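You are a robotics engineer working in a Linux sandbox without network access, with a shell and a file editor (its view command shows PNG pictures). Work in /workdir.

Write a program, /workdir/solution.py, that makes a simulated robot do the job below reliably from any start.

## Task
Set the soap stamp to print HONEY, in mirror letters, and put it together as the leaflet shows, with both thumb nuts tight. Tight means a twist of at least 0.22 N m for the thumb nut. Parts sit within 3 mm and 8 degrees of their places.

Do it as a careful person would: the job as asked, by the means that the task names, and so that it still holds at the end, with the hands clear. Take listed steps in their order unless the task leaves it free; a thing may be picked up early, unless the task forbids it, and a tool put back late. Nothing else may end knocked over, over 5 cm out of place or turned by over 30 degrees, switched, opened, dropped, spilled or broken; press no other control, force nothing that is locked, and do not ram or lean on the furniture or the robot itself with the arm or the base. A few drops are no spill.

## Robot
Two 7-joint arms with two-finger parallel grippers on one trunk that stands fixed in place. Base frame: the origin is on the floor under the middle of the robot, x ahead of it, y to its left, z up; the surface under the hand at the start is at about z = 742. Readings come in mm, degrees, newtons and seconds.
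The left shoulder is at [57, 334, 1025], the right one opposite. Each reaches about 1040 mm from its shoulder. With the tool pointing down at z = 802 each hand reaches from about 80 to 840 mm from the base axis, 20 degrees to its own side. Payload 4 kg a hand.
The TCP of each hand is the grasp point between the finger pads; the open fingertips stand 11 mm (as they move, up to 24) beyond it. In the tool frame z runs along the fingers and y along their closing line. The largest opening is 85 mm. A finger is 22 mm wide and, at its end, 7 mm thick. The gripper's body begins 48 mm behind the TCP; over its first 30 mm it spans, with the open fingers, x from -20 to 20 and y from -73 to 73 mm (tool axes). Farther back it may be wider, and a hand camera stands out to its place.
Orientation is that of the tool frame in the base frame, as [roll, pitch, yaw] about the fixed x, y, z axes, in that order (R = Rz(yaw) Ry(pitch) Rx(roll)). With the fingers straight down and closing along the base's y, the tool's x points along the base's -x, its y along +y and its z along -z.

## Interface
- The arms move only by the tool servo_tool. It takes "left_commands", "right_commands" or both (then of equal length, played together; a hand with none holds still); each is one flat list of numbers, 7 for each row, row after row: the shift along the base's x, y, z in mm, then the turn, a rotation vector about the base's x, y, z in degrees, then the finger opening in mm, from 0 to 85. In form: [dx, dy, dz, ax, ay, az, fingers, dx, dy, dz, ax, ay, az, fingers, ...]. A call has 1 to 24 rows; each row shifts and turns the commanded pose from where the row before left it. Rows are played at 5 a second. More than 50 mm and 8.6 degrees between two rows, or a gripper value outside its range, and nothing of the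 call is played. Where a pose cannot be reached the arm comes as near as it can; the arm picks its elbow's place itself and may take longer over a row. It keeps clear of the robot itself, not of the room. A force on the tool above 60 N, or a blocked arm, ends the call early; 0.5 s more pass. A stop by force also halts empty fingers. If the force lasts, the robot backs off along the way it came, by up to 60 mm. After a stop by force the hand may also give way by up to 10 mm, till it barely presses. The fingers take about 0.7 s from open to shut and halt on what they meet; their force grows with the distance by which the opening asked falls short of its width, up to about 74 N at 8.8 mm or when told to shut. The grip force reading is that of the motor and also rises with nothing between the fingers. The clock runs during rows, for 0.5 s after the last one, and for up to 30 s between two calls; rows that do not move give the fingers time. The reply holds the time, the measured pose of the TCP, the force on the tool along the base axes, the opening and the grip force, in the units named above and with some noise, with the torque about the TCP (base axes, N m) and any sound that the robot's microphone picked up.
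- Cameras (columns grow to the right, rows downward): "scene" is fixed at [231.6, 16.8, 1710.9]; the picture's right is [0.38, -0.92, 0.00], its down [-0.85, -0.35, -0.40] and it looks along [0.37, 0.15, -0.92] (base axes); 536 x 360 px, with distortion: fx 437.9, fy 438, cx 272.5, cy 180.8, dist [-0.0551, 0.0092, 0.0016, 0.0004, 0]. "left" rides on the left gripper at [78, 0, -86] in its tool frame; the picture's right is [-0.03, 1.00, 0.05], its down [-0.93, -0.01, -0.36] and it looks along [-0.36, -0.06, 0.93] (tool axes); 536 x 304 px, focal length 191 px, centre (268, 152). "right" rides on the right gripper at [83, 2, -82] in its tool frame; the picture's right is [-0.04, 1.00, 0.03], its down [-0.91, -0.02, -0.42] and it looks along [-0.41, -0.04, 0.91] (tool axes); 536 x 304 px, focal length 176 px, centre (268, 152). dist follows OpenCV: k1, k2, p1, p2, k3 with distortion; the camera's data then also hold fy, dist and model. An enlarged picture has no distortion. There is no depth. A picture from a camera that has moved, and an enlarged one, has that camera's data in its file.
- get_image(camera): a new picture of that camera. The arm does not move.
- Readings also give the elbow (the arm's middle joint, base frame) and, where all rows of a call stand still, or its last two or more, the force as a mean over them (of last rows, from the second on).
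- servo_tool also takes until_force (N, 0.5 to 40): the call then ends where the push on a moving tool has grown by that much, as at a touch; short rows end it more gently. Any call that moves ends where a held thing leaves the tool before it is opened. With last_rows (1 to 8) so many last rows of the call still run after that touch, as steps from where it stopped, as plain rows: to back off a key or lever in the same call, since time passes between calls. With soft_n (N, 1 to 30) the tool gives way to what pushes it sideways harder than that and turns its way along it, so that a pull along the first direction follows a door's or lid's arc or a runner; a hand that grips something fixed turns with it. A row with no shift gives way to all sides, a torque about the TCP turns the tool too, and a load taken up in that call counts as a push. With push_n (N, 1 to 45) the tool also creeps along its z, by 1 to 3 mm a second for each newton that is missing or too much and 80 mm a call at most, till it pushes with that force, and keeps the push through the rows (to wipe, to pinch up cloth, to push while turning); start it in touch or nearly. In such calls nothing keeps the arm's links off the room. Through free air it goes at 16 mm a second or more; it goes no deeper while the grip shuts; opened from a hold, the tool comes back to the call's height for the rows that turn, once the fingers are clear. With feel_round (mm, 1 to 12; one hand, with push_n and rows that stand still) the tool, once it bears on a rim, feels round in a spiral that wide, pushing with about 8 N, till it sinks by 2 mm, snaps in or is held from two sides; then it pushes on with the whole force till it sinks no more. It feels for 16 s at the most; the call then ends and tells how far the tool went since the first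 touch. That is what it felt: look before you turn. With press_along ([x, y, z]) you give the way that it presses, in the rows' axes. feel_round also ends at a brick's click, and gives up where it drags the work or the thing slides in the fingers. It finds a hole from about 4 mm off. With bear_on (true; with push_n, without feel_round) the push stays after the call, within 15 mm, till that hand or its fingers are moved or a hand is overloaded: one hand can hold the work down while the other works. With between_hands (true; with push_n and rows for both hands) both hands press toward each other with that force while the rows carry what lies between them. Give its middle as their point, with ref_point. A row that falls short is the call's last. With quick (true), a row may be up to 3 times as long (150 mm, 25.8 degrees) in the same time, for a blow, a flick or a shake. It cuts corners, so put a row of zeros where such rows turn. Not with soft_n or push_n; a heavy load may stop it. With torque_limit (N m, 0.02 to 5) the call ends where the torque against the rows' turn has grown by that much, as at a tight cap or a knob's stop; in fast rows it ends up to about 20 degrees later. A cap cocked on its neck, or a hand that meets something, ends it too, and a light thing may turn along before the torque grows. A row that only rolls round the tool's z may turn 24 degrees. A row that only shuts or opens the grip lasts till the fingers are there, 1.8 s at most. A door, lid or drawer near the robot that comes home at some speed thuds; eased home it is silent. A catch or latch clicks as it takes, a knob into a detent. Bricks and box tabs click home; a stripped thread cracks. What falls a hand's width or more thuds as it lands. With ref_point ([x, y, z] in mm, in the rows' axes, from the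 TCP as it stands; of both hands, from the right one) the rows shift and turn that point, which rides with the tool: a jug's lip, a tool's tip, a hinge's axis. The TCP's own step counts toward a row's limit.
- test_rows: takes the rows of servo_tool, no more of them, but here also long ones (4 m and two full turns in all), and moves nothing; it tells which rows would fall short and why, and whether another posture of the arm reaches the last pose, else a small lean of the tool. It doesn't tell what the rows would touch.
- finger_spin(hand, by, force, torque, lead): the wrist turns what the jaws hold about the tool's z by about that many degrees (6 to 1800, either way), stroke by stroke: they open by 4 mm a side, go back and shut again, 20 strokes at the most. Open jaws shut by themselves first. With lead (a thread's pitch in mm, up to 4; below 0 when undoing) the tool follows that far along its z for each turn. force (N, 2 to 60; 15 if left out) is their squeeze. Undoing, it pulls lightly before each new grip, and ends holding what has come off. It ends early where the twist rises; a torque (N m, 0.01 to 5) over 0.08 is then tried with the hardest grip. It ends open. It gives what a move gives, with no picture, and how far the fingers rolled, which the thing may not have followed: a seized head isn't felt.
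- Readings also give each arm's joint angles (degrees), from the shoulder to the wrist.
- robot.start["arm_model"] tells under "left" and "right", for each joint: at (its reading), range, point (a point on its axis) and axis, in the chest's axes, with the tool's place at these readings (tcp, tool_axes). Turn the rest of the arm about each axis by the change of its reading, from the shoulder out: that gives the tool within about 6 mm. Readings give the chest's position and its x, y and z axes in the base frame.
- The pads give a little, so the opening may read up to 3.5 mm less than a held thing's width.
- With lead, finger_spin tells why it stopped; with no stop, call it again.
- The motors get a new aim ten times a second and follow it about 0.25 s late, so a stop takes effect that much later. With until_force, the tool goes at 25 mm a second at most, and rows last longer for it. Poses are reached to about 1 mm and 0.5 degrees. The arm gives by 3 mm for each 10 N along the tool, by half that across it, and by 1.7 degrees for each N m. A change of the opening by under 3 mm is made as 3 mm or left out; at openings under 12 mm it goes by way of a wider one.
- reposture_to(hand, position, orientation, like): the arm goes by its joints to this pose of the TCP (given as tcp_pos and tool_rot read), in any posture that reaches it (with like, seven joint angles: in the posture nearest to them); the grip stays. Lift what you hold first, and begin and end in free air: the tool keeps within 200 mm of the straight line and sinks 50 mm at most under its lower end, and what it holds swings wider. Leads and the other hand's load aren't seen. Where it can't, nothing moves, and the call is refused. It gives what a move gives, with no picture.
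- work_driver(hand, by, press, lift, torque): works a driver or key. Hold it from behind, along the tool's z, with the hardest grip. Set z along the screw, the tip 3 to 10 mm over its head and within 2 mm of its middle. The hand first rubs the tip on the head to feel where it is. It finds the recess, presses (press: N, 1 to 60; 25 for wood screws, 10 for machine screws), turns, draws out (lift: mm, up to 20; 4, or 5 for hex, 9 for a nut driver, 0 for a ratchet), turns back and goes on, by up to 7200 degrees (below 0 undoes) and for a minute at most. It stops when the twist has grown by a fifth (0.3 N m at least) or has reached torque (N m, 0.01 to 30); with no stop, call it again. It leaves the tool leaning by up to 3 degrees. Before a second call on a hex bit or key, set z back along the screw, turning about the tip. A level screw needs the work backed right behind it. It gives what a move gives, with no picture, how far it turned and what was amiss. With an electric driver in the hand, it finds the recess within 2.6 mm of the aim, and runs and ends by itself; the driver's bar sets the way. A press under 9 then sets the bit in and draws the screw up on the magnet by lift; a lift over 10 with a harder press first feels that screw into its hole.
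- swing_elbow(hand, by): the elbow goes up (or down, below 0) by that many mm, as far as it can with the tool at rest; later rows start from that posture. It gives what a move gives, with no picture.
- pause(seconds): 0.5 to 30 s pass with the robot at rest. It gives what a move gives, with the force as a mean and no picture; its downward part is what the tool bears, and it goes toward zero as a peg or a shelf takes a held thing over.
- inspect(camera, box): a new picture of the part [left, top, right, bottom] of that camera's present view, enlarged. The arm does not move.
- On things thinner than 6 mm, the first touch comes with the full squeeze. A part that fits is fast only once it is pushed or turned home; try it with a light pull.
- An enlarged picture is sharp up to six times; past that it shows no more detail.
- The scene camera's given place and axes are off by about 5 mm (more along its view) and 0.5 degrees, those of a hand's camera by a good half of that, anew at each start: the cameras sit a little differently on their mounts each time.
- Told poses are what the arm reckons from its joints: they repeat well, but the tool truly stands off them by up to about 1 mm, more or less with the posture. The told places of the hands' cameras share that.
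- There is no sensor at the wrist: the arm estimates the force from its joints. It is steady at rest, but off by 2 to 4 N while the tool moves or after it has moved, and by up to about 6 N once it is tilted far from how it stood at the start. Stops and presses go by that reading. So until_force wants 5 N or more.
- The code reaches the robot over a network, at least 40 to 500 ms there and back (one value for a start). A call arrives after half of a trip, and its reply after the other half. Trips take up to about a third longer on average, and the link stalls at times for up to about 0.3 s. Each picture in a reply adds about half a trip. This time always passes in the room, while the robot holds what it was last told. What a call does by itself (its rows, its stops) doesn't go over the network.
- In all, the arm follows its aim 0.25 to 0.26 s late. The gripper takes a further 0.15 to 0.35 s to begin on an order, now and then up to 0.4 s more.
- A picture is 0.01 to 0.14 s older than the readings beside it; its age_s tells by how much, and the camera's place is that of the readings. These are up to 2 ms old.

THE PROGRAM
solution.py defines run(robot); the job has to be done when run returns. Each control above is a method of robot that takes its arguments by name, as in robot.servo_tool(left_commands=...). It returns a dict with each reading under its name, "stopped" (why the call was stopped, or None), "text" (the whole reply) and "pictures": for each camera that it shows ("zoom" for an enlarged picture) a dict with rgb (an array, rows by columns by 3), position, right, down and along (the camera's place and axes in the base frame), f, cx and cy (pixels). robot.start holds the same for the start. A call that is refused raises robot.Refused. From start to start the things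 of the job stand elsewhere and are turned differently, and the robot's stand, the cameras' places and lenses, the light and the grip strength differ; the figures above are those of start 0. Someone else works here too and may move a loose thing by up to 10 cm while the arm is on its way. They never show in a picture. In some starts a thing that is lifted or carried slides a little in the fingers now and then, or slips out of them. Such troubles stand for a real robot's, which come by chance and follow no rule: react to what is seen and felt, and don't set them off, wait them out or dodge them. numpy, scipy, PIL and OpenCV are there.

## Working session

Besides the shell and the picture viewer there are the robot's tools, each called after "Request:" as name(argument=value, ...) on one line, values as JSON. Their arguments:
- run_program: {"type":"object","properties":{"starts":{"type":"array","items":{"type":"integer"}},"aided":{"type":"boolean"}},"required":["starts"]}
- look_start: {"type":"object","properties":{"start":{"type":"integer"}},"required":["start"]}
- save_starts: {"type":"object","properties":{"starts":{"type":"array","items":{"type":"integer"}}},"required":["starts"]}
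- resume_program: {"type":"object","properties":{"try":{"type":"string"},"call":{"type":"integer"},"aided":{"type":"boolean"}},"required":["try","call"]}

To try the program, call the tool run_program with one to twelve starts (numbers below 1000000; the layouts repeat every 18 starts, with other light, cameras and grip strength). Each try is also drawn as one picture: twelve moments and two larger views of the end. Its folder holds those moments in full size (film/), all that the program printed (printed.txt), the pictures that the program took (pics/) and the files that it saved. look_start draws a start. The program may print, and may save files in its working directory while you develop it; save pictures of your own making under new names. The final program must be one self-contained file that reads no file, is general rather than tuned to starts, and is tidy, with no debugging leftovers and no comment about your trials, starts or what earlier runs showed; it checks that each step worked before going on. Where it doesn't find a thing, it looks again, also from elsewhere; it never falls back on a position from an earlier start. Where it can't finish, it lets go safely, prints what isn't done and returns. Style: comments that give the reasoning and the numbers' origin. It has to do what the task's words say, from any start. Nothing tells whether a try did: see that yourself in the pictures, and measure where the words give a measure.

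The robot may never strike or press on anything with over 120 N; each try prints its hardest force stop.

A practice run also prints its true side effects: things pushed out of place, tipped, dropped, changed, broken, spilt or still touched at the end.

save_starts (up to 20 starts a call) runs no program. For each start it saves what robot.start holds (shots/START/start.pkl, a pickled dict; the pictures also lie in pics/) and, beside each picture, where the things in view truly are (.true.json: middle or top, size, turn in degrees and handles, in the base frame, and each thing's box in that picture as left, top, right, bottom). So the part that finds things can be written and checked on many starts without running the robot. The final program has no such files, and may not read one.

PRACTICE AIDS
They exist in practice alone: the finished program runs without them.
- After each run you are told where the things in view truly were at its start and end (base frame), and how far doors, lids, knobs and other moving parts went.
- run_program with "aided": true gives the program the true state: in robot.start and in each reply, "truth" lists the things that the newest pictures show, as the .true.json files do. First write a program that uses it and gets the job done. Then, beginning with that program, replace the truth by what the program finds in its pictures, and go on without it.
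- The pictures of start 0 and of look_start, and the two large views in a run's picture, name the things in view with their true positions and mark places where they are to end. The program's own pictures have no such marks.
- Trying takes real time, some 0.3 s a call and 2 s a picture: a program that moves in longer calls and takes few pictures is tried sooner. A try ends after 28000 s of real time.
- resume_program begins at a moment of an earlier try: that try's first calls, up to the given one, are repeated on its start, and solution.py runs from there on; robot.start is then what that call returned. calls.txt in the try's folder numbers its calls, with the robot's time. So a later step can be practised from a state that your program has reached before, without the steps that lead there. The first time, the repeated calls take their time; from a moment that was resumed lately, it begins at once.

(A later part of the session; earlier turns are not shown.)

```bash
cd /workdir && cat src/10_geometry.py src/20_shapes.py src/50_arm.py
```

```text
import collections
import contextlib
import copy
import functools
import itertools

import cv2
import numpy as np
from numpy.linalg import inv, norm
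from scipy import ndimage
from scipy.spatial import ConvexHull, distance
from scipy.spatial.transform import Rotation

# ---------------------------------------------------------------------------
# Poses (4 x 4 matrices; mm and degrees)
# ---------------------------------------------------------------------------

X, Y, Z = np.eye(3)


def pose(shift=(0, 0, 0), turn=(0, 0, 0)):
    """Pose from a position and a rotation vector."""
    T = np.eye(4)
    T[:3, :3] = cv2.Rodrigues(np.radians(np.array(turn, float)))[0]
    T[:3, 3] = shift
    return T


def turned(turn):
    return pose(turn=turn)


def frame(origin, x, z):
    """Pose with the given z axis, and its x axis as near to x as can be."""
    T = pose(origin)
    y = unit(np.cross(z, x))
    T[:3, :3] = np.c_[np.cross(y, unit(z)), y, unit(z)]
    return T


def unit(v):
    return v / (norm(v, axis=-1, keepdims=True) + 1e-12)


def carry(T, points):
    return np.asarray(points, float) @ T[:3, :3].T + T[:3, 3]


def step_between(a, b):
    """Shift and turn (base axes) that lead from pose a to pose b."""
    turn = Rotation.from_matrix(b[:3, :3] @ a[:3, :3].T).as_rotvec(degrees=True)
    return np.r_[b[:3, 3] - a[:3, 3], turn]


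def stepped(T, step):
    """Pose T after a shift and a turn about its own origin (base axes)."""
    out = turned(step[3:6]) @ T
    out[:3, 3] = T[:3, 3] + step[:3]
    return out


def raised(T, height):
    """A pose, or an array of them, moved straight up."""
    T = T.copy()
    T[..., 2, 3] += height
    return T


def angle(a, b):
    return np.degrees(np.arccos(np.clip(unit(a) @ unit(b), -1, 1)))


def heading(v):
    return np.degrees(np.arctan2(v[1], v[0]))


def wrap(degrees):
    return (degrees + 180) % 360 - 180


def fingers_down(position, yaw):
    """Tool pose; at yaw 0 the hand's camera is on the robot's side."""
    return pose(position, Z * yaw) @ turned(Y * 180)


# ---------------------------------------------------------------------------
# Shapes. All measures were taken from enlarged pictures, for a base 200 mm
# long; the kit's actual size is one common factor, found anew on the base.
# ---------------------------------------------------------------------------

COLOURS = 6
BLACK, BRASS, RED, BLUE, GREY, NOT_WOOD = range(COLOURS)


def ring(x, radius, z, corners=24):
    a = np.arange(corners) * 2 * np.pi / corners
    return np.c_[x + radius * np.cos(a), radius * np.sin(a), np.full(corners, z)]


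def oblong(x, half_x, half_y, z):
    return np.array([[-1, -1, 0], [1, -1, 0], [1, 1, 0], [-1, 1, 0]]) * [half_x, half_y, 0] + [x, 0, z]


def box(xs, ys, zs, chamfer=0):
    """Corners of a box; a single number n stands for the span from -n to n."""
    corners = np.array(list(itertools.product(*[(-s, s) if np.isscalar(s) else s for s in (xs, ys, zs)])))
    inward = np.sign(corners.mean(0) - corners) * chamfer
    return np.unique(np.vstack([corners + inward * (1 - axis) for axis in (X, Y, Z)]), axis=0)


def drum(x, radius, bottom, top, chamfer=0, corners=24):
    levels = {(radius - chamfer, bottom), (radius, bottom + chamfer), (radius, top - chamfer), (radius - chamfer, top)}
    return np.vstack([ring(x, r, z, corners) for r, z in sorted(levels)])


def dotted(a, b, spacing):
    count = max(1, round(norm(b - a) / spacing))
    return a + np.outer((np.arange(count) + 0.5) / count, b - a)


class Shape:
    """Convex solids (colour, corners) and marks (polygons, such as the rims of holes).

    edges: rows of point, direction and the normals of the two faces that meet there.
    skin: rows of point and normal, evenly spread over the solids; colours goes with it.
    """

    def __init__(self, solids, marks=(), spacing=1.5):
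        self.corners = np.vstack([corners for _, corners in solids])
        self.middle = (self.corners.min(0) + self.corners.max(0)) / 2
        self.radius = norm(self.corners - self.middle, axis=1).max()
        self.planes, edges, skin = [], [], {}
        for colour, corners in solids:
            hull = ConvexHull(corners)
            normals = hull.equations[:, :3]
            self.planes.append(np.unique(hull.equations.round(5), axis=0))
            for i, triangle in enumerate([] if colour is None else corners[hull.simplices]):
                for k, j in enumerate(hull.neighbors[i]):
                    a, b = np.delete(triangle, k, axis=0)
                    if j > i and normals[i] @ normals[j] < 0.999:
                        edges += [(p, unit(b - a), normals[i], normals[j]) for p in dotted(a, b, spacing)]
                for end in dotted(*triangle[1:], spacing):
                    for p in dotted(triangle[0], end, spacing):
                        skin[tuple(p // (2 * spacing))] = (p, normals[i]), colour
        for mark in marks:
            for a, b in zip(mark, np.roll(mark, 1, axis=0)):
                edges += [(p, unit(b - a), Z, -Z) for p in dotted(a, b, spacing)]
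        self.edges = np.array(edges)
        self.skin, self.colours = map(np.array, zip(*skin.values()))


STUD_X, STUD_TOP, POCKET_PITCH, BASE_TOP = 74, 60, 15, 20
STUD_TIPS = [ring(x, 3, STUD_TOP) for x in (-STUD_X, STUD_X)]
STUDS = [(GREY, np.r_[drum(tip[:, 0].mean(), 3.9, BASE_TOP - 2, STUD_TOP - 2), tip]) for tip in STUD_TIPS]
POCKETS = [oblong(i * POCKET_PITCH, 6.25 - c, 8.25 - c, BASE_TOP - c) for i in range(-2, 3) for c in (0, 1)]
BASE = Shape([(GREY, box(100, 40, (0, BASE_TOP), 1))] + STUDS, POCKETS, 2)
BASE_DETAILS = Shape(STUDS, POCKETS + STUD_TIPS, 1.2)  # truer to fit than the outline, whose chamfer is hard to see
BLOCK = Shape([(BRASS, box(5, 7, (0, 9), 0.5)), (BRASS, box(7, 11, (8, 21), 0.8)),
               (BLACK, box(6.5, 8, (20, 33), 0.5)), (None, box(5.2, 6.9, (32, 35)))],
              [oblong(0, 6.5, 8, 21), oblong(0, 6.2, 7.7, 33)])
SPACER = Shape([(BLACK, drum(0, 10, 0, 13, 0.5))], [ring(0, 5, z) for z in (0, 13)])
CLAMP = Shape([(GREY, box(95, 25, (0, 6), 0.5))]
              + [(GREY, box((46 * i, 90 * i), (18.3 * j, 24.6 * j), (5, 11), 0.5)) for i in (-1, 1) for j in (-1, 1)],
              [mark for z in (0, 6) for mark in (oblong(0, 38.9, 9.5, z), ring(-STUD_X, 5, z), ring(STUD_X, 5, z))], 2)
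GUIDE = Shape([(RED, box((-36, 12), 18, (0, 11.5), 0.5)), (RED, box((-36, -30), 18, (0, 20), 0.5))],
              [ring(0, 5, z) for z in (0, 11.5)]
              + [np.array([(-30, -17.5, 11.5), (-30, 17.5, 11.5), (-30, 17.5, 19.7), (-30, -17.5, 19.7)])])
NUT = Shape([(BRASS, drum(0, 15, 5, 16, 0.5, corners=12)), (BRASS, drum(0, 9, 0, 6))],
            [ring(0, 4.3, z) for z in (0, 16)])
FITTINGS_BOARD = Shape([(BLUE, box(112, 117.5, (0, 8)))]
                       + [(BLUE, box((53 * i, 63 * i), (30, 90), (7, 20))) for i in (-1, 1)], spacing=4)
TYPE_BOARD = Shape([(BLUE, box(90, 85, (0, 8))), (BLUE, box(86, 77, (7, 16)))], spacing=4)
LEAFLET = Shape([(NOT_WOOD, carry(pose(Z * 4, Y * -60), box((0, 308), 215, (-4, 0)))),
                 (None, box((2, 205), 212, (0, 2)))], spacing=8)


# Centre lines of the mirrored letters, as seen from above with the block's y pointing up the page.
# On the block they span 8 x 11.4 mm, and the strokes are 2.6 mm wide.
STROKES = {
    "H": [[(-1, -1), (-1, 1)], [(1, -1), (1, 1)], [(-1, 0), (1, 0)]],
    "O": [[(np.cos(a), np.sin(a)) for a in np.linspace(0, 2 * np.pi, 17)]],
    "N": [[(1, -1), (1, 1), (-1, -1), (-1, 1)]],
    "E": [[(-1, 1), (1, 1), (1, -1), (-1, -1)], [(1, 0), (-0.6, 0)]],
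    "Y": [[(-1, 1), (0, 0), (1, 1)], [(0, 0), (0, -1)]],
    "K": [[(1, -1), (1, 1)], [(-1, 1), (1, 0), (-1, -1)]],
    "L": [[(1, 1), (1, -1), (-1, -1)]],
}


def strokes(letter):
    return [pair for line in STROKES[letter]
            for pair in itertools.pairwise(np.array([(4 * x, 5.7 * y, 35) for x, y in line]))]


def from_strokes(letter, points):
    """How far each point is from the letter's centre lines."""
    ink = np.vstack([dotted(a, b, 0.3) for a, b in strokes(letter)])
    return distance.cdist(points[:, :2], ink[:, :2]).min(1)


@functools.cache
def lettered_edges(letter):
    sides = np.array([(p + side * np.cross(Z, unit(b - a)), unit(b - a), Z, -Z)
                      for a, b in strokes(letter) for p in dotted(a, b, 1.5) for side in (-1.3, 1.3)])
    return np.r_[BLOCK.edges, sides[from_strokes(letter, sides[:, 0]) > 1.2]]


class Thing:
    """A shape at a pose."""

    def __init__(self, shape, T, size=1.0):
        self.shape, self.T, self.size = shape, T, size
        self.letter, self.score = None, 0.0

    def moved(self, T):
        other = copy.copy(self)
        other.T = T
        return other

    def edges(self):
        return lettered_edges(self.letter) if self.letter else self.shape.edges

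    def placing(self):
        return self.T * [self.size, self.size, self.size, 1]

    def at(self, local):
        """The pose of a frame that is given in the shape's own measures."""
        return pose(carry(self.placing(), local[:3, 3]) - carry(self.T, local[:3, 3])) @ self.T @ local

    def corners(self):
        return carry(self.placing(), self.shape.corners)

    def middle(self):
        return carry(self.placing(), self.shape.middle)

    def bottom(self):
        return self.corners()[:, 2].min()

    def gap(self, points):
        """About how far each point lies outside the thing (below 0: inside)."""
        local = carry(inv(self.placing()), points)
        return np.min([(local @ p[:, :3].T + p[:, 3]).max(-1) for p in self.shape.planes], axis=0) * self.size

    def struck(self, points, eye):
        """Where the eye's line to each point first meets the thing: from 0 (at the point, or nowhere) to 1."""
        back = inv(self.placing())
        points, eye = carry(back, points), carry(back, eye)
        first = np.zeros(len(points))
        for p in self.shape.planes:
            closing = p[:, :3] @ (eye - points).T + 1e-9
            crossing = -(p[:, :3] @ points.T + p[:, 3:] + 0.05) / closing
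            enters = np.where(closing < 0, crossing, 0).max(0, initial=0)
            leaves = np.where(closing > 0, crossing, 1).min(0, initial=1)
            first = np.maximum(first, leaves * (enters < leaves))
        return first

    def hides(self, points, eye):
        return self.struck(points, eye) > 0


def pad_layer(inner, outer):
    """A slice of the finger pad: 21.8 x 37.4 mm, the tip's corners rounded by 4.7."""
    bow = [(6.21 + 4.7 * np.cos(a), 4.7 * np.sin(a) - 4.7) for a in np.linspace(0, np.pi / 2, 6)]
    return np.array([(side * x, y, z) for x, z in bow + [(10.91, -37.35)] for side in (-1, 1) for y in (inner, outer)])


# A finger's origin is at the tip of its gripping face; its y points outward.
PAD = Shape([(BLACK, pad_layer(-0.08, 1.49)), (GREY, pad_layer(0, 6.55))], spacing=1.2)
KNUCKLE = Shape([(BLACK, box(7.5, (6, 13.5), (-40, -6))), (BLACK, box(15, (2, 22), (-50, -36))),
                 (BLACK, box(20, (2, 33), (-62, -44)))], spacing=3)
PALM = Shape([(BLACK, box(20, 68, (-100, -48))), (BLACK, drum(0, 38, -170, -99, corners=12)),
              (BLACK, box((-55, -30), 16, (-118, -80))), (GREY, box((0, 78), 44, (-161, -137))),
              (BLACK, box((58, 102), 20, (-116, -77), 6)), (GREY, drum(0, 48, -350, -170, corners=12))], spacing=6)


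def fingertip(opening):
    """How far the tips stand beyond the TCP: each finger swings on a link 57.5 mm long."""
    return np.sqrt(57.49 ** 2 - (opening / 2 - 5.7) ** 2) - 33.4


def fingers(shape, T, opening):
    return [Thing(shape, T @ turned(Z * turn) @ pose([0, opening / 2, fingertip(opening)])) for turn in (0, 180)]


# ---------------------------------------------------------------------------
# One arm, with its gripper and camera
# ---------------------------------------------------------------------------

PICTURE = np.array([536, 304])


class Setback(Exception):
    """Something is not as expected; the table has to be looked over again."""


class Refusal(Setback):
    """The robot has turned a move down, and nothing has moved."""


class Arm:
    LIMITS = np.array([165, 120, 165, 140, 165, 113, 163])  # the joints' ranges, less some room for corrections
    SWIVELS = (15, -10, 40)  # how far the elbow may lean outward, best first

    def __init__(self, robot, name):
        self.robot, self.name = robot, name
        self.side = 1 if name == "left" else -1
        model = robot.start["arm_model"][name]
        joint = np.array(model["point"])
        self.shoulder = np.r_[joint[0, :2], joint[1, 2]] + robot.start["chest position"]
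        self.links = norm(np.diff([*joint[1::2], model["tcp"]], axis=0), axis=1)
        self.note(robot.start)
        picture = robot.start["pictures"][name]
        self.focal = picture["f"]
        self.mount = inv(self.T) @ frame(picture["position"], picture["right"], picture["along"])
        self.palette = (0.3, 0.1, -0.4)  # light wood and blue, until they are measured
        self.wall = 560 if name == "left" else np.inf  # the table's left end is against a wall; measured later
        self.opening = 85
        self.held = None  # the part in the fingers, posed in the tool's frame
        self.as_taken = None  # that part before it was lifted, and a view of it then

    def note(self, reply):
        self.T = pose(reply[self.name + "_tcp_pos"])
        self.T[:3, :3] = Rotation.from_euler("xyz", reply[self.name + "_tool_rot"], degrees=True).as_matrix()
        self.width = reply[self.name + "_gripper_width"]
        self.joints = np.array(reply[self.name + "_joint angles"])
        self.force = np.array(reply[self.name + "_wrist_force"])
        return reply

    def call(self, control, **arguments):
        try:
            reply = self.note(getattr(self.robot, control)(**arguments))
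        except self.robot.Refused as refusal:
            raise Refusal(f"the {self.name} arm refuses a move ({refusal})") from refusal
        if self.held and self.width < self.opening + 2:
            lost, self.held = self.held, None
            raise Setback(f"the {named(lost)} has slipped out of the fingers")
        return reply

    def forward(self, joints):
        """The tool's pose for these joint angles. The right arm is the left one's mirror image."""
        T = mirror = np.diag([1, self.side, 1, 1])
        for axis, turn, link in zip((-Z, Y, Z, Y, Z, Y, Z), joints, (0, 0, *self.links[:2], 0, 0, self.links[2])):
            T = T @ turned(axis * turn) @ pose(Z * link)
        return pose(self.shoulder) @ T @ turned(Z * 180) @ mirror

    def solve(self, poses, swivel):
        """Joint angles for an array of tool poses, and how many degrees they keep from the nearest limit."""
        def axes(z):
            return np.stack([np.cross(hinge, unit(z)), hinge, unit(z)], -1)

        def euler(R):
            return [np.arctan2(R[..., 1, 2], R[..., 0, 2]), np.arccos(np.clip(R[..., 2, 2], -1, 1)),
                    np.arctan2(R[..., 2, 1], -R[..., 2, 0])]

        upper, fore, hand = self.links
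        mirror = np.diag([1, self.side, 1])
        tool = mirror @ poses[..., :3, :3] @ mirror * [-1, -1, 1]
        wrist = (poses[..., :3, 3] - self.shoulder) @ mirror - hand * tool[..., 2]
        span = norm(wrist, axis=-1, keepdims=True)
        along = (span ** 2 + upper ** 2 - fore ** 2) / (2 * span)
        outward = unit(np.cross(Z, wrist))
        lean = np.cross(unit(wrist), outward) * np.cos(np.radians(swivel)) + outward * np.sin(np.radians(swivel))
        elbow = unit(wrist) * along + lean * np.sqrt(np.maximum(upper ** 2 - along ** 2, 1))
        hinge = unit(np.cross(elbow, wrist))
        bend = np.arccos((unit(elbow) * unit(wrist - elbow)).sum(-1))
        angles = [*euler(axes(elbow)), bend, *euler(axes(wrist - elbow).swapaxes(-1, -2) @ tool)]
        joints = np.degrees(np.stack(angles, -1)) * [-1, 1, 1, 1, 1, 1, 1]
        # The elbow is to stay a little bent, and the wrist clear of the trunk, the shoulder's axis and the wall.
        outermost = np.maximum(np.maximum(elbow, wrist)[..., 1] + self.shoulder[1] + 60, poses[..., 1, 3] + 105)
        spare = [(self.LIMITS - abs(joints)).min(-1), joints[..., 3] - 14, (wrist[..., 0] - 240) / 3,
                 (norm(wrist[..., :2], axis=-1) - 360) / 3, (self.wall - outermost) / 3]
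        return joints, np.min(spare, axis=0)

    def posture(self, poses, onward):
        """The best joint angles for poses from which the tool is to go straight onward, and their room to spare."""
        options = [(*self.solve(poses, swivel), self.solve(onward, swivel)[1]) for swivel in self.SWIVELS]
        joints = np.array([option[0] for option in options])
        spare = np.array([np.minimum(np.minimum(*option[1:]), 15) for option in options])
        return np.choose(spare.argmax(0)[..., None], joints), spare.max(0)

    def expect(self, T):
        if norm(step_between(self.T, T)) > 8:
            raise Setback(f"the {self.name} hand did not get to where it was sent")

    def swing(self, T, joints):
        turn = Rotation.from_matrix(T[:3, :3]).as_euler("xyz", degrees=True)
        self.call("reposture_to", hand=self.name, position=T[:3, 3].tolist(), orientation=turn.tolist(),
                  like=joints.tolist())
        self.expect(T)

    def play(self, steps, **options):
        rows = [float(value) for step in steps for value in (*step, self.opening)]
        return self.call("servo_tool", **{self.name + "_commands": rows}, **options)

    def steps_to(self, T, pace):
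        step = step_between(self.T, T)
        count = int(np.clip(np.ceil(max(norm(step[:3]) / pace, norm(step[3:]) / 5)), 1, 24))
        return [step / count] * count

    def move(self, T, pace=12):
        """Goes straight to T, by up to pace mm a row. After a push the first move falls short by what the arm gave."""
        for tolerance in (2, 5):
            if norm(step_between(self.T, T)) > tolerance and self.play(self.steps_to(T, pace))["stopped"]:
                break
        self.expect(T)

    def settle(self, T):
        """Goes to T as exactly as can be. Very short moves come out twice as long as asked."""
        self.move(T, 6)
        for _ in range(4):
            if norm(step_between(self.T, T)[:2]) > 0.35:
                self.play([step_between(self.T, T) / 2])

    def lower(self, T, force):
        """Goes down to T in stages that set the course right, and stops at a touch. Returns how far it fell short."""
        for height, pace in ((20, 3), (6, 2.5), (0, 1.5)):
            if self.T[2, 3] > T[2, 3] + 1.3 * height:
                if self.play(self.steps_to(raised(T, height), pace), until_force=force)["stopped"]:
                    break
        return self.T[2, 3] - T[2, 3]

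    def grip(self, opening):
        self.opening = float(np.clip(opening, 0, 85))
        self.play([np.zeros(6)] * 2)

    def hold(self, part, grasp, others):
        """Notes how the part sits between the shut fingers: these have squared it, and a picture tells the rest."""
        held = part.moved(pose(carry(inv(self.T), (part.T @ grasp.T)[:3, 3]) * (1 - Y)) @ inv(grasp.T))
        view = self.look(part.corners(), 5)
        x = adjust(lambda x: [(view, view.camera(), part.moved(view.tool @ nudged(held, x).T))],
                   np.array([1, 0.2, 0, 0, 1, 0, 0]), (1, 0.7, 0.5, 0.4), others)
        self.held = nudged(held, x)
        self.as_taken = self.held, view

    def load(self):
        return self.held.moved(self.T @ self.held.T)

    def look_past_load(self, points):
        """A view of the points that also shows whether the load has slid."""
        view = self.look(np.r_[self.load().corners(), points], 5)
        self.held = follow_slide(*self.as_taken, view)
        view.hand.append(self.load())
        return view

    def rest(self):
        self.call("pause", seconds=0.5)

    def picture(self, corner, columns, rows):
        """A view pieced together from tiles that are enlarged four times."""
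        tile = PICTURE // 4
        tiles = [[self.robot.inspect(camera=self.name, box=(corner + tile * [[i, j], [i + 1, j + 1]]).ravel().tolist())
                  ["pictures"]["zoom"] for i in range(columns)] for j in range(rows)]
        first = tiles[0][0]
        return View(self, join_tiles([[t["rgb"] for t in row] for row in tiles]), first["f"], (first["cx"], first["cy"]))

    def look(self, points, margin=0):
        """A view that takes in the points and so many mm round them."""
        self.rest()
        rays = carry(inv(self.T @ self.mount), points)
        scale = self.focal / np.maximum(rays[:, 2:], 10)
        low = np.clip(((rays[:, :2] - margin) * scale).min(0) + PICTURE / 2, 0, PICTURE)
        high = np.clip(((rays[:, :2] + margin) * scale).max(0) + PICTURE / 2, 0, PICTURE)
        count = np.maximum(1, np.ceil((high - low) / (PICTURE // 4))).astype(int)
        size = count * PICTURE // 4
        return self.picture(np.clip((low + high - size) / 2, 0, PICTURE - size).astype(int), *count)

    def find_own_camera(self):
        """Corrects the camera's told place, which is some mm off, by the finger pads; returns the views taken."""
        views = []
        for opening in (85, 50, 20):
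            self.grip(opening)
            views.append(self.look(np.vstack([pad.corners() for pad in fingers(PAD, self.T, opening)])))
            views[-1].hand = []
        self.grip(85)
        shifts = grid(around(8, 0.4), around(8, 0.5), around(14, 1))  # this near, an edge is only 0.6 mm wide
        edges = sum(view.evidence(pad, [], shifts @ camera[:3, :3].T, 0.7)[0, 0]
                    for view, camera, pad in pad_sights(views, np.zeros(6)))
        self.mount = self.mount @ pose(-shifts[edges.argmax()])
        x = adjust(lambda x: pad_sights(views, x), np.array([1, 1, 2, 0.3, 0.3, 0.3]), (1, 0.7, 0.5, 0.3))
        self.mount = self.mount @ pose(x[:3], x[3:])
        return views


def pad_sights(views, x):
    return [(v, v.camera() @ pose(x[:3], x[3:]), pad) for v in views for pad in fingers(PAD, v.tool, v.opening)]
```

```bash
cd /workdir && cat src/30_vision.py
```

```text
# ---------------------------------------------------------------------------
# Seeing: shapes are searched for in the hand cameras' pictures by their edges
# and colours, and then fitted to the edges.
# ---------------------------------------------------------------------------

DIRECTIONS = 8
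UNSEEN = 255
GRADES = np.float32(10000)  # pictures are kept as 16-bit numbers, to save memory


def join_tiles(tiles):
    """One picture from rows of tiles. Each tile has its own exposure, which is evened out along the seams."""
    rows, columns = len(tiles), len(tiles[0])
    pick = np.eye(rows * columns).reshape(rows, columns, -1)
    links, jumps = [np.ones(rows * columns)], [np.zeros(3)]
    for i, j in np.ndindex(rows, columns):
        for axis, (k, m) in enumerate(((i + 1, j), (i, j + 1))):
            if k < rows and m < columns:
                links.append(pick[k, m] - pick[i, j])
                ratio = (tiles[i][j].take(-1, axis) + 1.0) / (tiles[k][m].take(0, axis) + 1.0)
                jumps.append(np.percentile(np.log(ratio), range(25, 76), axis=0).mean(0))
    gains = np.exp(np.linalg.lstsq(np.array(links), np.array(jumps), rcond=None)[0]).reshape(rows, columns, 3)
    return np.vstack([np.hstack([np.float32(t * g) for t, g in zip(*row)]) for row in zip(tiles, gains)])


def tints(image):
    """Warmth (log of red to blue) and redness (log of red to green)."""
    red, green, blue = np.moveaxis(np.log(np.exp(image) - 16), -1, 0)
    return red - blue, red - green


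def ramp(value, zero, one):
    return np.clip((value - zero) / (one - zero), 0, 1)


def colour_layers(image, wood_warmth, wood_redness, blue_warmth):
    """How much each pixel looks black, brass, red, blue, grey, and any of these.

    Judging against the table and the blue boards takes out a camera's colour
    cast: bare metal is about 0.35 warmer than the boards, whatever the wood.
    """
    warmth, redness = tints(image)
    cold = (warmth - wood_warmth) / (blue_warmth - wood_warmth)
    light = image.max(2)
    black = ramp(light - np.percentile(light[::4, ::4], 65), -0.4, -0.75)
    red = ramp(redness - wood_redness - 0.2 * (warmth - wood_warmth), 0.2, 0.35)
    glare = ramp(np.exp(image[..., 1]) - 20, 235, 250)  # overexposure halves a tint
    brass = ramp(warmth * (1 + glare) - wood_warmth - 0.2 * black, 0.05, 0.3) * (1 - red)
    blue = ramp(cold, 0.62, 0.8)
    grey = ramp((wood_warmth - warmth) / max(wood_warmth - blue_warmth - 0.35, 0.15), 0.33, 0.6) * (1 - blue) * (1 - black)
    layers = [black * (1 - brass - red) * (1 - blue), brass, red, blue, grey]
    return layers + [np.minimum(sum(layers), 1)]


class View:
    """A picture, with the pose of the hand that took it."""

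    def __init__(self, arm, rgb, focal, centre):
        self.arm, self.tool, self.opening = arm, arm.T, arm.width
        self.focal, self.centre = focal, np.array(centre) - 0.5
        # Log brightness, so that contrast does not depend on exposure; the 20 keeps the grain of dark areas down.
        self.image = np.uint16(GRADES * np.log(cv2.GaussianBlur(rgb, (0, 0), 0.7) + 20))
        self.layers = {}
        self.hand = fingers(PAD, arm.T, arm.width) + fingers(KNUCKLE, arm.T, arm.width)

    def camera(self):
        return self.tool @ self.arm.mount

    def eye(self):
        return self.camera()[:3, 3]

    def pixels(self, rays):
        return rays[..., :2] / np.maximum(rays[..., 2:], 1) * self.focal + self.centre

    def project(self, points):
        return self.pixels(carry(inv(self.camera()), points))

    def unhidden(self, points, things):
        eye = self.eye()
        sight = unit(points - eye)
        clear = np.ones(len(points), bool)
        for thing in things:
            middle = thing.middle() - eye
            near = clear & (middle @ middle - (sight @ middle) ** 2 < (thing.shape.radius * thing.size) ** 2)
            if near.any():
                clear[near] = ~thing.hides(points[near], eye)
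        return clear

    def beside(self, points, things):
        """Which points have none of the things before or behind them."""
        return self.unhidden(3 * points - 2 * self.eye(), things)

    def shows(self, points, things=()):
        """Which points are in the picture and hidden neither by the fingers nor by one of the things."""
        pixels = self.project(points)
        shown = ((pixels > 4) & (pixels < np.array(self.image.shape[1::-1]) - 5)).all(1)
        shown[shown] = self.unhidden(points[shown], [*self.hand, *things])
        return shown

    def outline(self, thing):
        """Points and directions (in the shape's measures) of the thing's outline and marks."""
        edges = thing.edges()
        to_eye = carry(inv(thing.placing()), self.eye()) - edges[:, 0]
        edges = edges[(to_eye * edges[:, 2]).sum(1) * (to_eye * edges[:, 3]).sum(1) < 0]
        edges = edges[~thing.hides(carry(thing.placing(), edges[:, 0]), self.eye())]
        return edges[:, 0], edges[:, 1], unit(edges[:, 2] + edges[:, 3])

    def cues(self, shrink):
        """Per pixel of the shrunk picture, from 0 to 100: the colours, then edges in eight directions."""
        if shrink not in self.layers:
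            image = cv2.resize(self.image, None, fx=1 / shrink, fy=1 / shrink, interpolation=cv2.INTER_AREA) / GRADES
            across, down = (cv2.Sobel(image, -1, *order) / 8 for order in ((1, 0), (0, 1)))
            xx, xy, yy = (across * across).sum(2), (across * down).sum(2), (down * down).sum(2) + 1e-9
            # Only narrow ridges of slope count: shadows are broad, and wood grain is faint.
            strength = ramp(cv2.morphologyEx(np.sqrt(xx + yy), cv2.MORPH_TOPHAT, np.ones((3, 3))), 0.01, 0.04)
            layers = colour_layers(image, *self.arm.palette)
            for a in np.arange(DIRECTIONS) * np.pi / DIRECTIONS:
                c, s = float(np.cos(a)), float(np.sin(a))
                layers.append(strength * ((s * s * xx - 2 * s * c * xy + c * c * yy) / (xx + yy)) ** 4)
            covered = np.pad(np.zeros(np.array(xx.shape) - 2, np.uint8), 1, constant_values=UNSEEN)
            for part in self.hand:
                hull = cv2.convexHull(np.int32(self.project(part.corners()) / shrink))
                cv2.fillConvexPoly(covered, hull, UNSEEN)
            self.layers[shrink] = np.stack([np.uint8(100 * layer) | covered for layer in layers])
        return self.layers[shrink]

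    def evidence(self, thing, others, shifts, step):
        """For each shift of the thing, the sums and counts of three cues: its edges, its colours on it, and round it."""
        placing = inv(self.camera()) @ thing.placing()
        points, directions, outward = self.outline(thing)
        run = self.pixels(carry(placing, points + directions)) - self.pixels(carry(placing, points))
        slants = COLOURS + np.round(np.arctan2(run[:, 1], run[:, 0]) / np.pi * DIRECTIONS).astype(int) % DIRECTIONS
        skin, normals = thing.shape.skin[:, 0], thing.shape.skin[:, 1]
        facing = (unit(inv(placing)[:3, 3] - skin) * normals).sum(1) > 0.35
        facing[facing] = ~thing.hides(carry(thing.placing(), skin[facing]), self.eye())
        halo = (points + 1.7 * step * outward)[::3]
        akin = [other for other in [thing, *others] if other.shape.colours[0] == thing.shape.colours[0]]
        halo = halo[self.beside(carry(thing.placing(), halo), akin)]
        pixel = norm(thing.middle() - self.eye()) / self.focal
        shrink = 2 ** max(1, int(np.log2(step / pixel)))
        cues = self.cues(shrink)
        moves = np.float32(shifts @ self.camera()[:3, :3]).T
        result = []
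        for spots, layer in ((points, slants), (skin[facing], thing.shape.colours[facing]), (halo, thing.shape.colours[:1])):
            stride = 1 + len(spots) // 100 * (len(shifts) > 300)  # a wide search makes do with fewer points
            spots, layer = spots[::stride], layer[::stride]
            x, y, z = np.float32(carry(placing, spots)).T[..., None] + moves[:, None]
            zoom = float(self.focal / shrink) / np.maximum(z, 1)
            left, top = np.float32((self.centre + 0.5) / shrink)
            where = (layer[:, None], np.int32(y * zoom + top), np.int32(x * zoom + left))
            values = cues.take(np.ravel_multi_index(where, cues.shape, mode="clip"))
            seen = (values != UNSEEN) & self.unhidden(carry(thing.placing(), spots), others)[:, None]
            result.append([(values * seen).sum(0) / 100, 0.85 * seen.sum(0) + 0.15 * len(spots)])
        return np.array(result)

    def relief(self, blur):
        """How sharply the picture changes at each pixel; on shiny metal that outlasts a change of light."""
        slope = norm(np.dstack([cv2.Sobel(self.image / GRADES, -1, *order) for order in ((1, 0), (0, 1))]), axis=2)
        return cv2.GaussianBlur(np.sqrt(slope), (0, 0), blur)

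    def surface(self, thing):
        """A few thousand points, evenly spread over the thing as the picture shows it."""
        stride = max(2, int(thing.shape.radius / 8))
        pixels = grid(*[range(0, extent, stride) for extent in self.image.shape[1::-1]])
        behind = carry(self.camera(), 300 * np.c_[(pixels - self.centre) / self.focal, np.ones(len(pixels))])
        share = thing.struck(behind, self.eye())
        return (behind + share[:, None] * (self.eye() - behind))[share > 0]

    def match(self, placing, points, directions, reach):
        """Looks across each outline point for an edge, up to reach mm away (placing: shape to camera).

        Returns the points that have one, the normals of the planes through
        the camera and those edges, and the size of a pixel there.
        """
        rays = carry(placing, points)
        pixel = rays[:, 2].mean() / self.focal
        at = self.pixels(rays)
        along = unit(self.pixels(carry(placing, points + directions)) - at)
        across = along[:, ::-1] * [1, -1]
        span = max(1.5, round(reach / pixel))
        offsets = np.arange(-span - 1, span + 1.1, 0.5)
        line = at[:, None] + offsets[:, None] * across[:, None]
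        profile = np.mean([sample(self.image, line + k * along[:, None]) for k in (-1.5, 0, 1.5)], axis=0) / GRADES
        slope = norm(profile[:, 2:] - profile[:, :-2], axis=2)
        before, peak, after = slope[:, :-2], slope[:, 1:-1], slope[:, 2:]
        offsets = offsets[2:-2] + 0.25 * (before - after) / np.minimum(before - 2 * peak + after, -1e-6)
        merit = (peak >= np.maximum(before, after)) * (peak > 0.04) * np.sqrt(peak) * np.exp(-(offsets / span) ** 2)
        found = merit.max(1) > 0
        at = at + np.take_along_axis(offsets, merit.argmax(1)[:, None], 1) * across - self.centre
        normals = np.cross(np.c_[at, np.full(len(at), self.focal)], np.c_[along, np.zeros(len(at))])
        return points[found], unit(normals[found]), pixel


def sample(image, pixels):
    return cv2.remap(image, pixels.astype(np.float32), None, cv2.INTER_LINEAR, borderMode=cv2.BORDER_REPLICATE)


def adjust(sights, doubt, reaches, others=()):
    """Finds the unknowns x that lay the outlines on the pictures' edges (robust Gauss-Newton).

    sights(x) lists (view, camera pose, thing); doubt tells how far from 0 each unknown may be.
    """
    def placings(x):
        return np.array([inv(camera) @ thing.placing() for _, camera, thing in sights(x * doubt)])

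    x, unknowns = np.zeros(len(doubt)), np.eye(len(doubt))
    for reach in reaches:
        start = placings(x)
        rates = np.stack([(placings(x + 1e-3 * e) - start) / 1e-3 for e in unknowns], axis=1)
        table = [np.zeros((0, len(x) + 2))]
        for (view, _, thing), placing, rate in zip(sights(x * doubt), start, rates):
            points, directions, _ = view.outline(thing)
            shown = view.shows(carry(thing.placing(), points), others)
            if shown.any():
                points, normals, pixel = view.match(placing, points[shown], directions[shown], reach)
                columns = [(carry(M, points) * normals).sum(1) for M in (placing, *rate)]
                table.append(np.column_stack([np.full(len(points), pixel), *columns]))
        table = np.vstack(table)
        noise, miss, slopes = 0.15 + table[:, 0], table[:, 1], table[:, 2:]
        change = np.zeros(len(x))
        for softness in (1, 0.5, 0.3, 0.3):
            weights = 1 / (1 + ((miss + slopes @ change) / (softness * reach)) ** 2) / noise ** 2
            change = -np.linalg.solve(slopes.T * weights @ slopes + unknowns, slopes.T * weights @ miss + x)
        x += change
    return x * doubt


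def nudged(thing, x):
    """The thing after a shift, a turn about its middle and a change of size."""
    middle = thing.middle()
    other = thing.moved(pose(middle + x[:3], x[3:6]) @ pose(-middle) @ thing.T)
    other.size += x[6]
    return other


def fit(thing, views, others=(), reaches=(2, 1.5, 1, 0.7, 0.5), rise=3, tilt=0, size=0):
    doubt = np.array([3, 3, rise, tilt, tilt, 5, size])
    x = adjust(lambda x: [(v, v.camera(), nudged(thing, x)) for v in views], doubt, reaches, others)
    return nudged(thing, x)


def follow_slide(part, first, view):
    """Where a part (posed in the tool's frame, as of the first view) now is between the fingers.

    It can only shift along the pads and turn on them. One camera is poor at
    depth, so a slide that does not go the way of gravity has to show clearly.
    """
    points = first.surface(part.moved(first.tool @ part.T))
    points = points[first.shows(points)]
    local = np.float32(carry(inv(first.tool @ part.T), points))
    sight = unit((part.middle() - view.arm.mount[:3, 3]) * (1 - Y))
    ways = np.array([[*np.cross(sight, Y) / 2, 0, 0, 0, 0], [*sight * 3, 0, 0, 0, 0], [0, 0, 0, 0, 5, 0, 0]])
    best = np.zeros(7)
    rounds = [(grid(around(24, 1), around(3, 1), around(6, 1)), 5, 2)]
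    rounds += [(grid(*[around(2, 1)] * 3) / n, 1, 1) for n in (2, 4, 4, 8, 16)]
    for tries, stride, blur in rounds:
        slides = best + tries @ ways
        placings = np.float32([inv(view.arm.mount) @ nudged(part, slide).T for slide in slides])
        rays = local[::stride] @ placings[:, :3, :3].swapaxes(1, 2) + placings[:, None, :3, 3]
        unlike = distance.cdist(sample(first.relief(blur), first.project(points[None, ::stride])),
                                sample(view.relief(blur), view.pixels(rays)), "correlation")[0]
        sideways = norm(slides[:, :3] @ view.tool[:2, :3].T, axis=1)
        best = slides[np.nanargmin(unlike + 0.03 * sideways + 0.003 * abs(slides[:, 4]))]
    return nudged(part, best)


def grid(*spans):
    return np.stack(np.meshgrid(*spans, indexing="ij"), -1).reshape(-1, len(spans)).astype(float)


def around(reach, step):
    return np.arange(-round(reach / step), round(reach / step) + 1) * step


def likeness(thing, views, others, step, shifts=np.zeros((1, 3))):
    """How well the pictures bear the thing out, from 0 to 1, for each shift. Scant evidence counts for less."""
    total = sum((view.evidence(thing, others, shifts, step) for view in views), np.zeros((3, 2, len(shifts))))
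    edges, inside, outside = total[:, 0] / (total[:, 1] + 1)
    return edges * (0.25 + 0.75 * inside) * (1 - 0.7 * outside)


def search(guesses, views, others, step, shifts):
    """The guesses, each at its best shift, best first."""
    scores = np.array([likeness(guess, views, others, step, shifts) for guess in guesses])
    return [guesses[i].moved(pose(shifts[scores[i].argmax()]) @ guesses[i].T) for i in np.argsort(-scores.max(1))]
```

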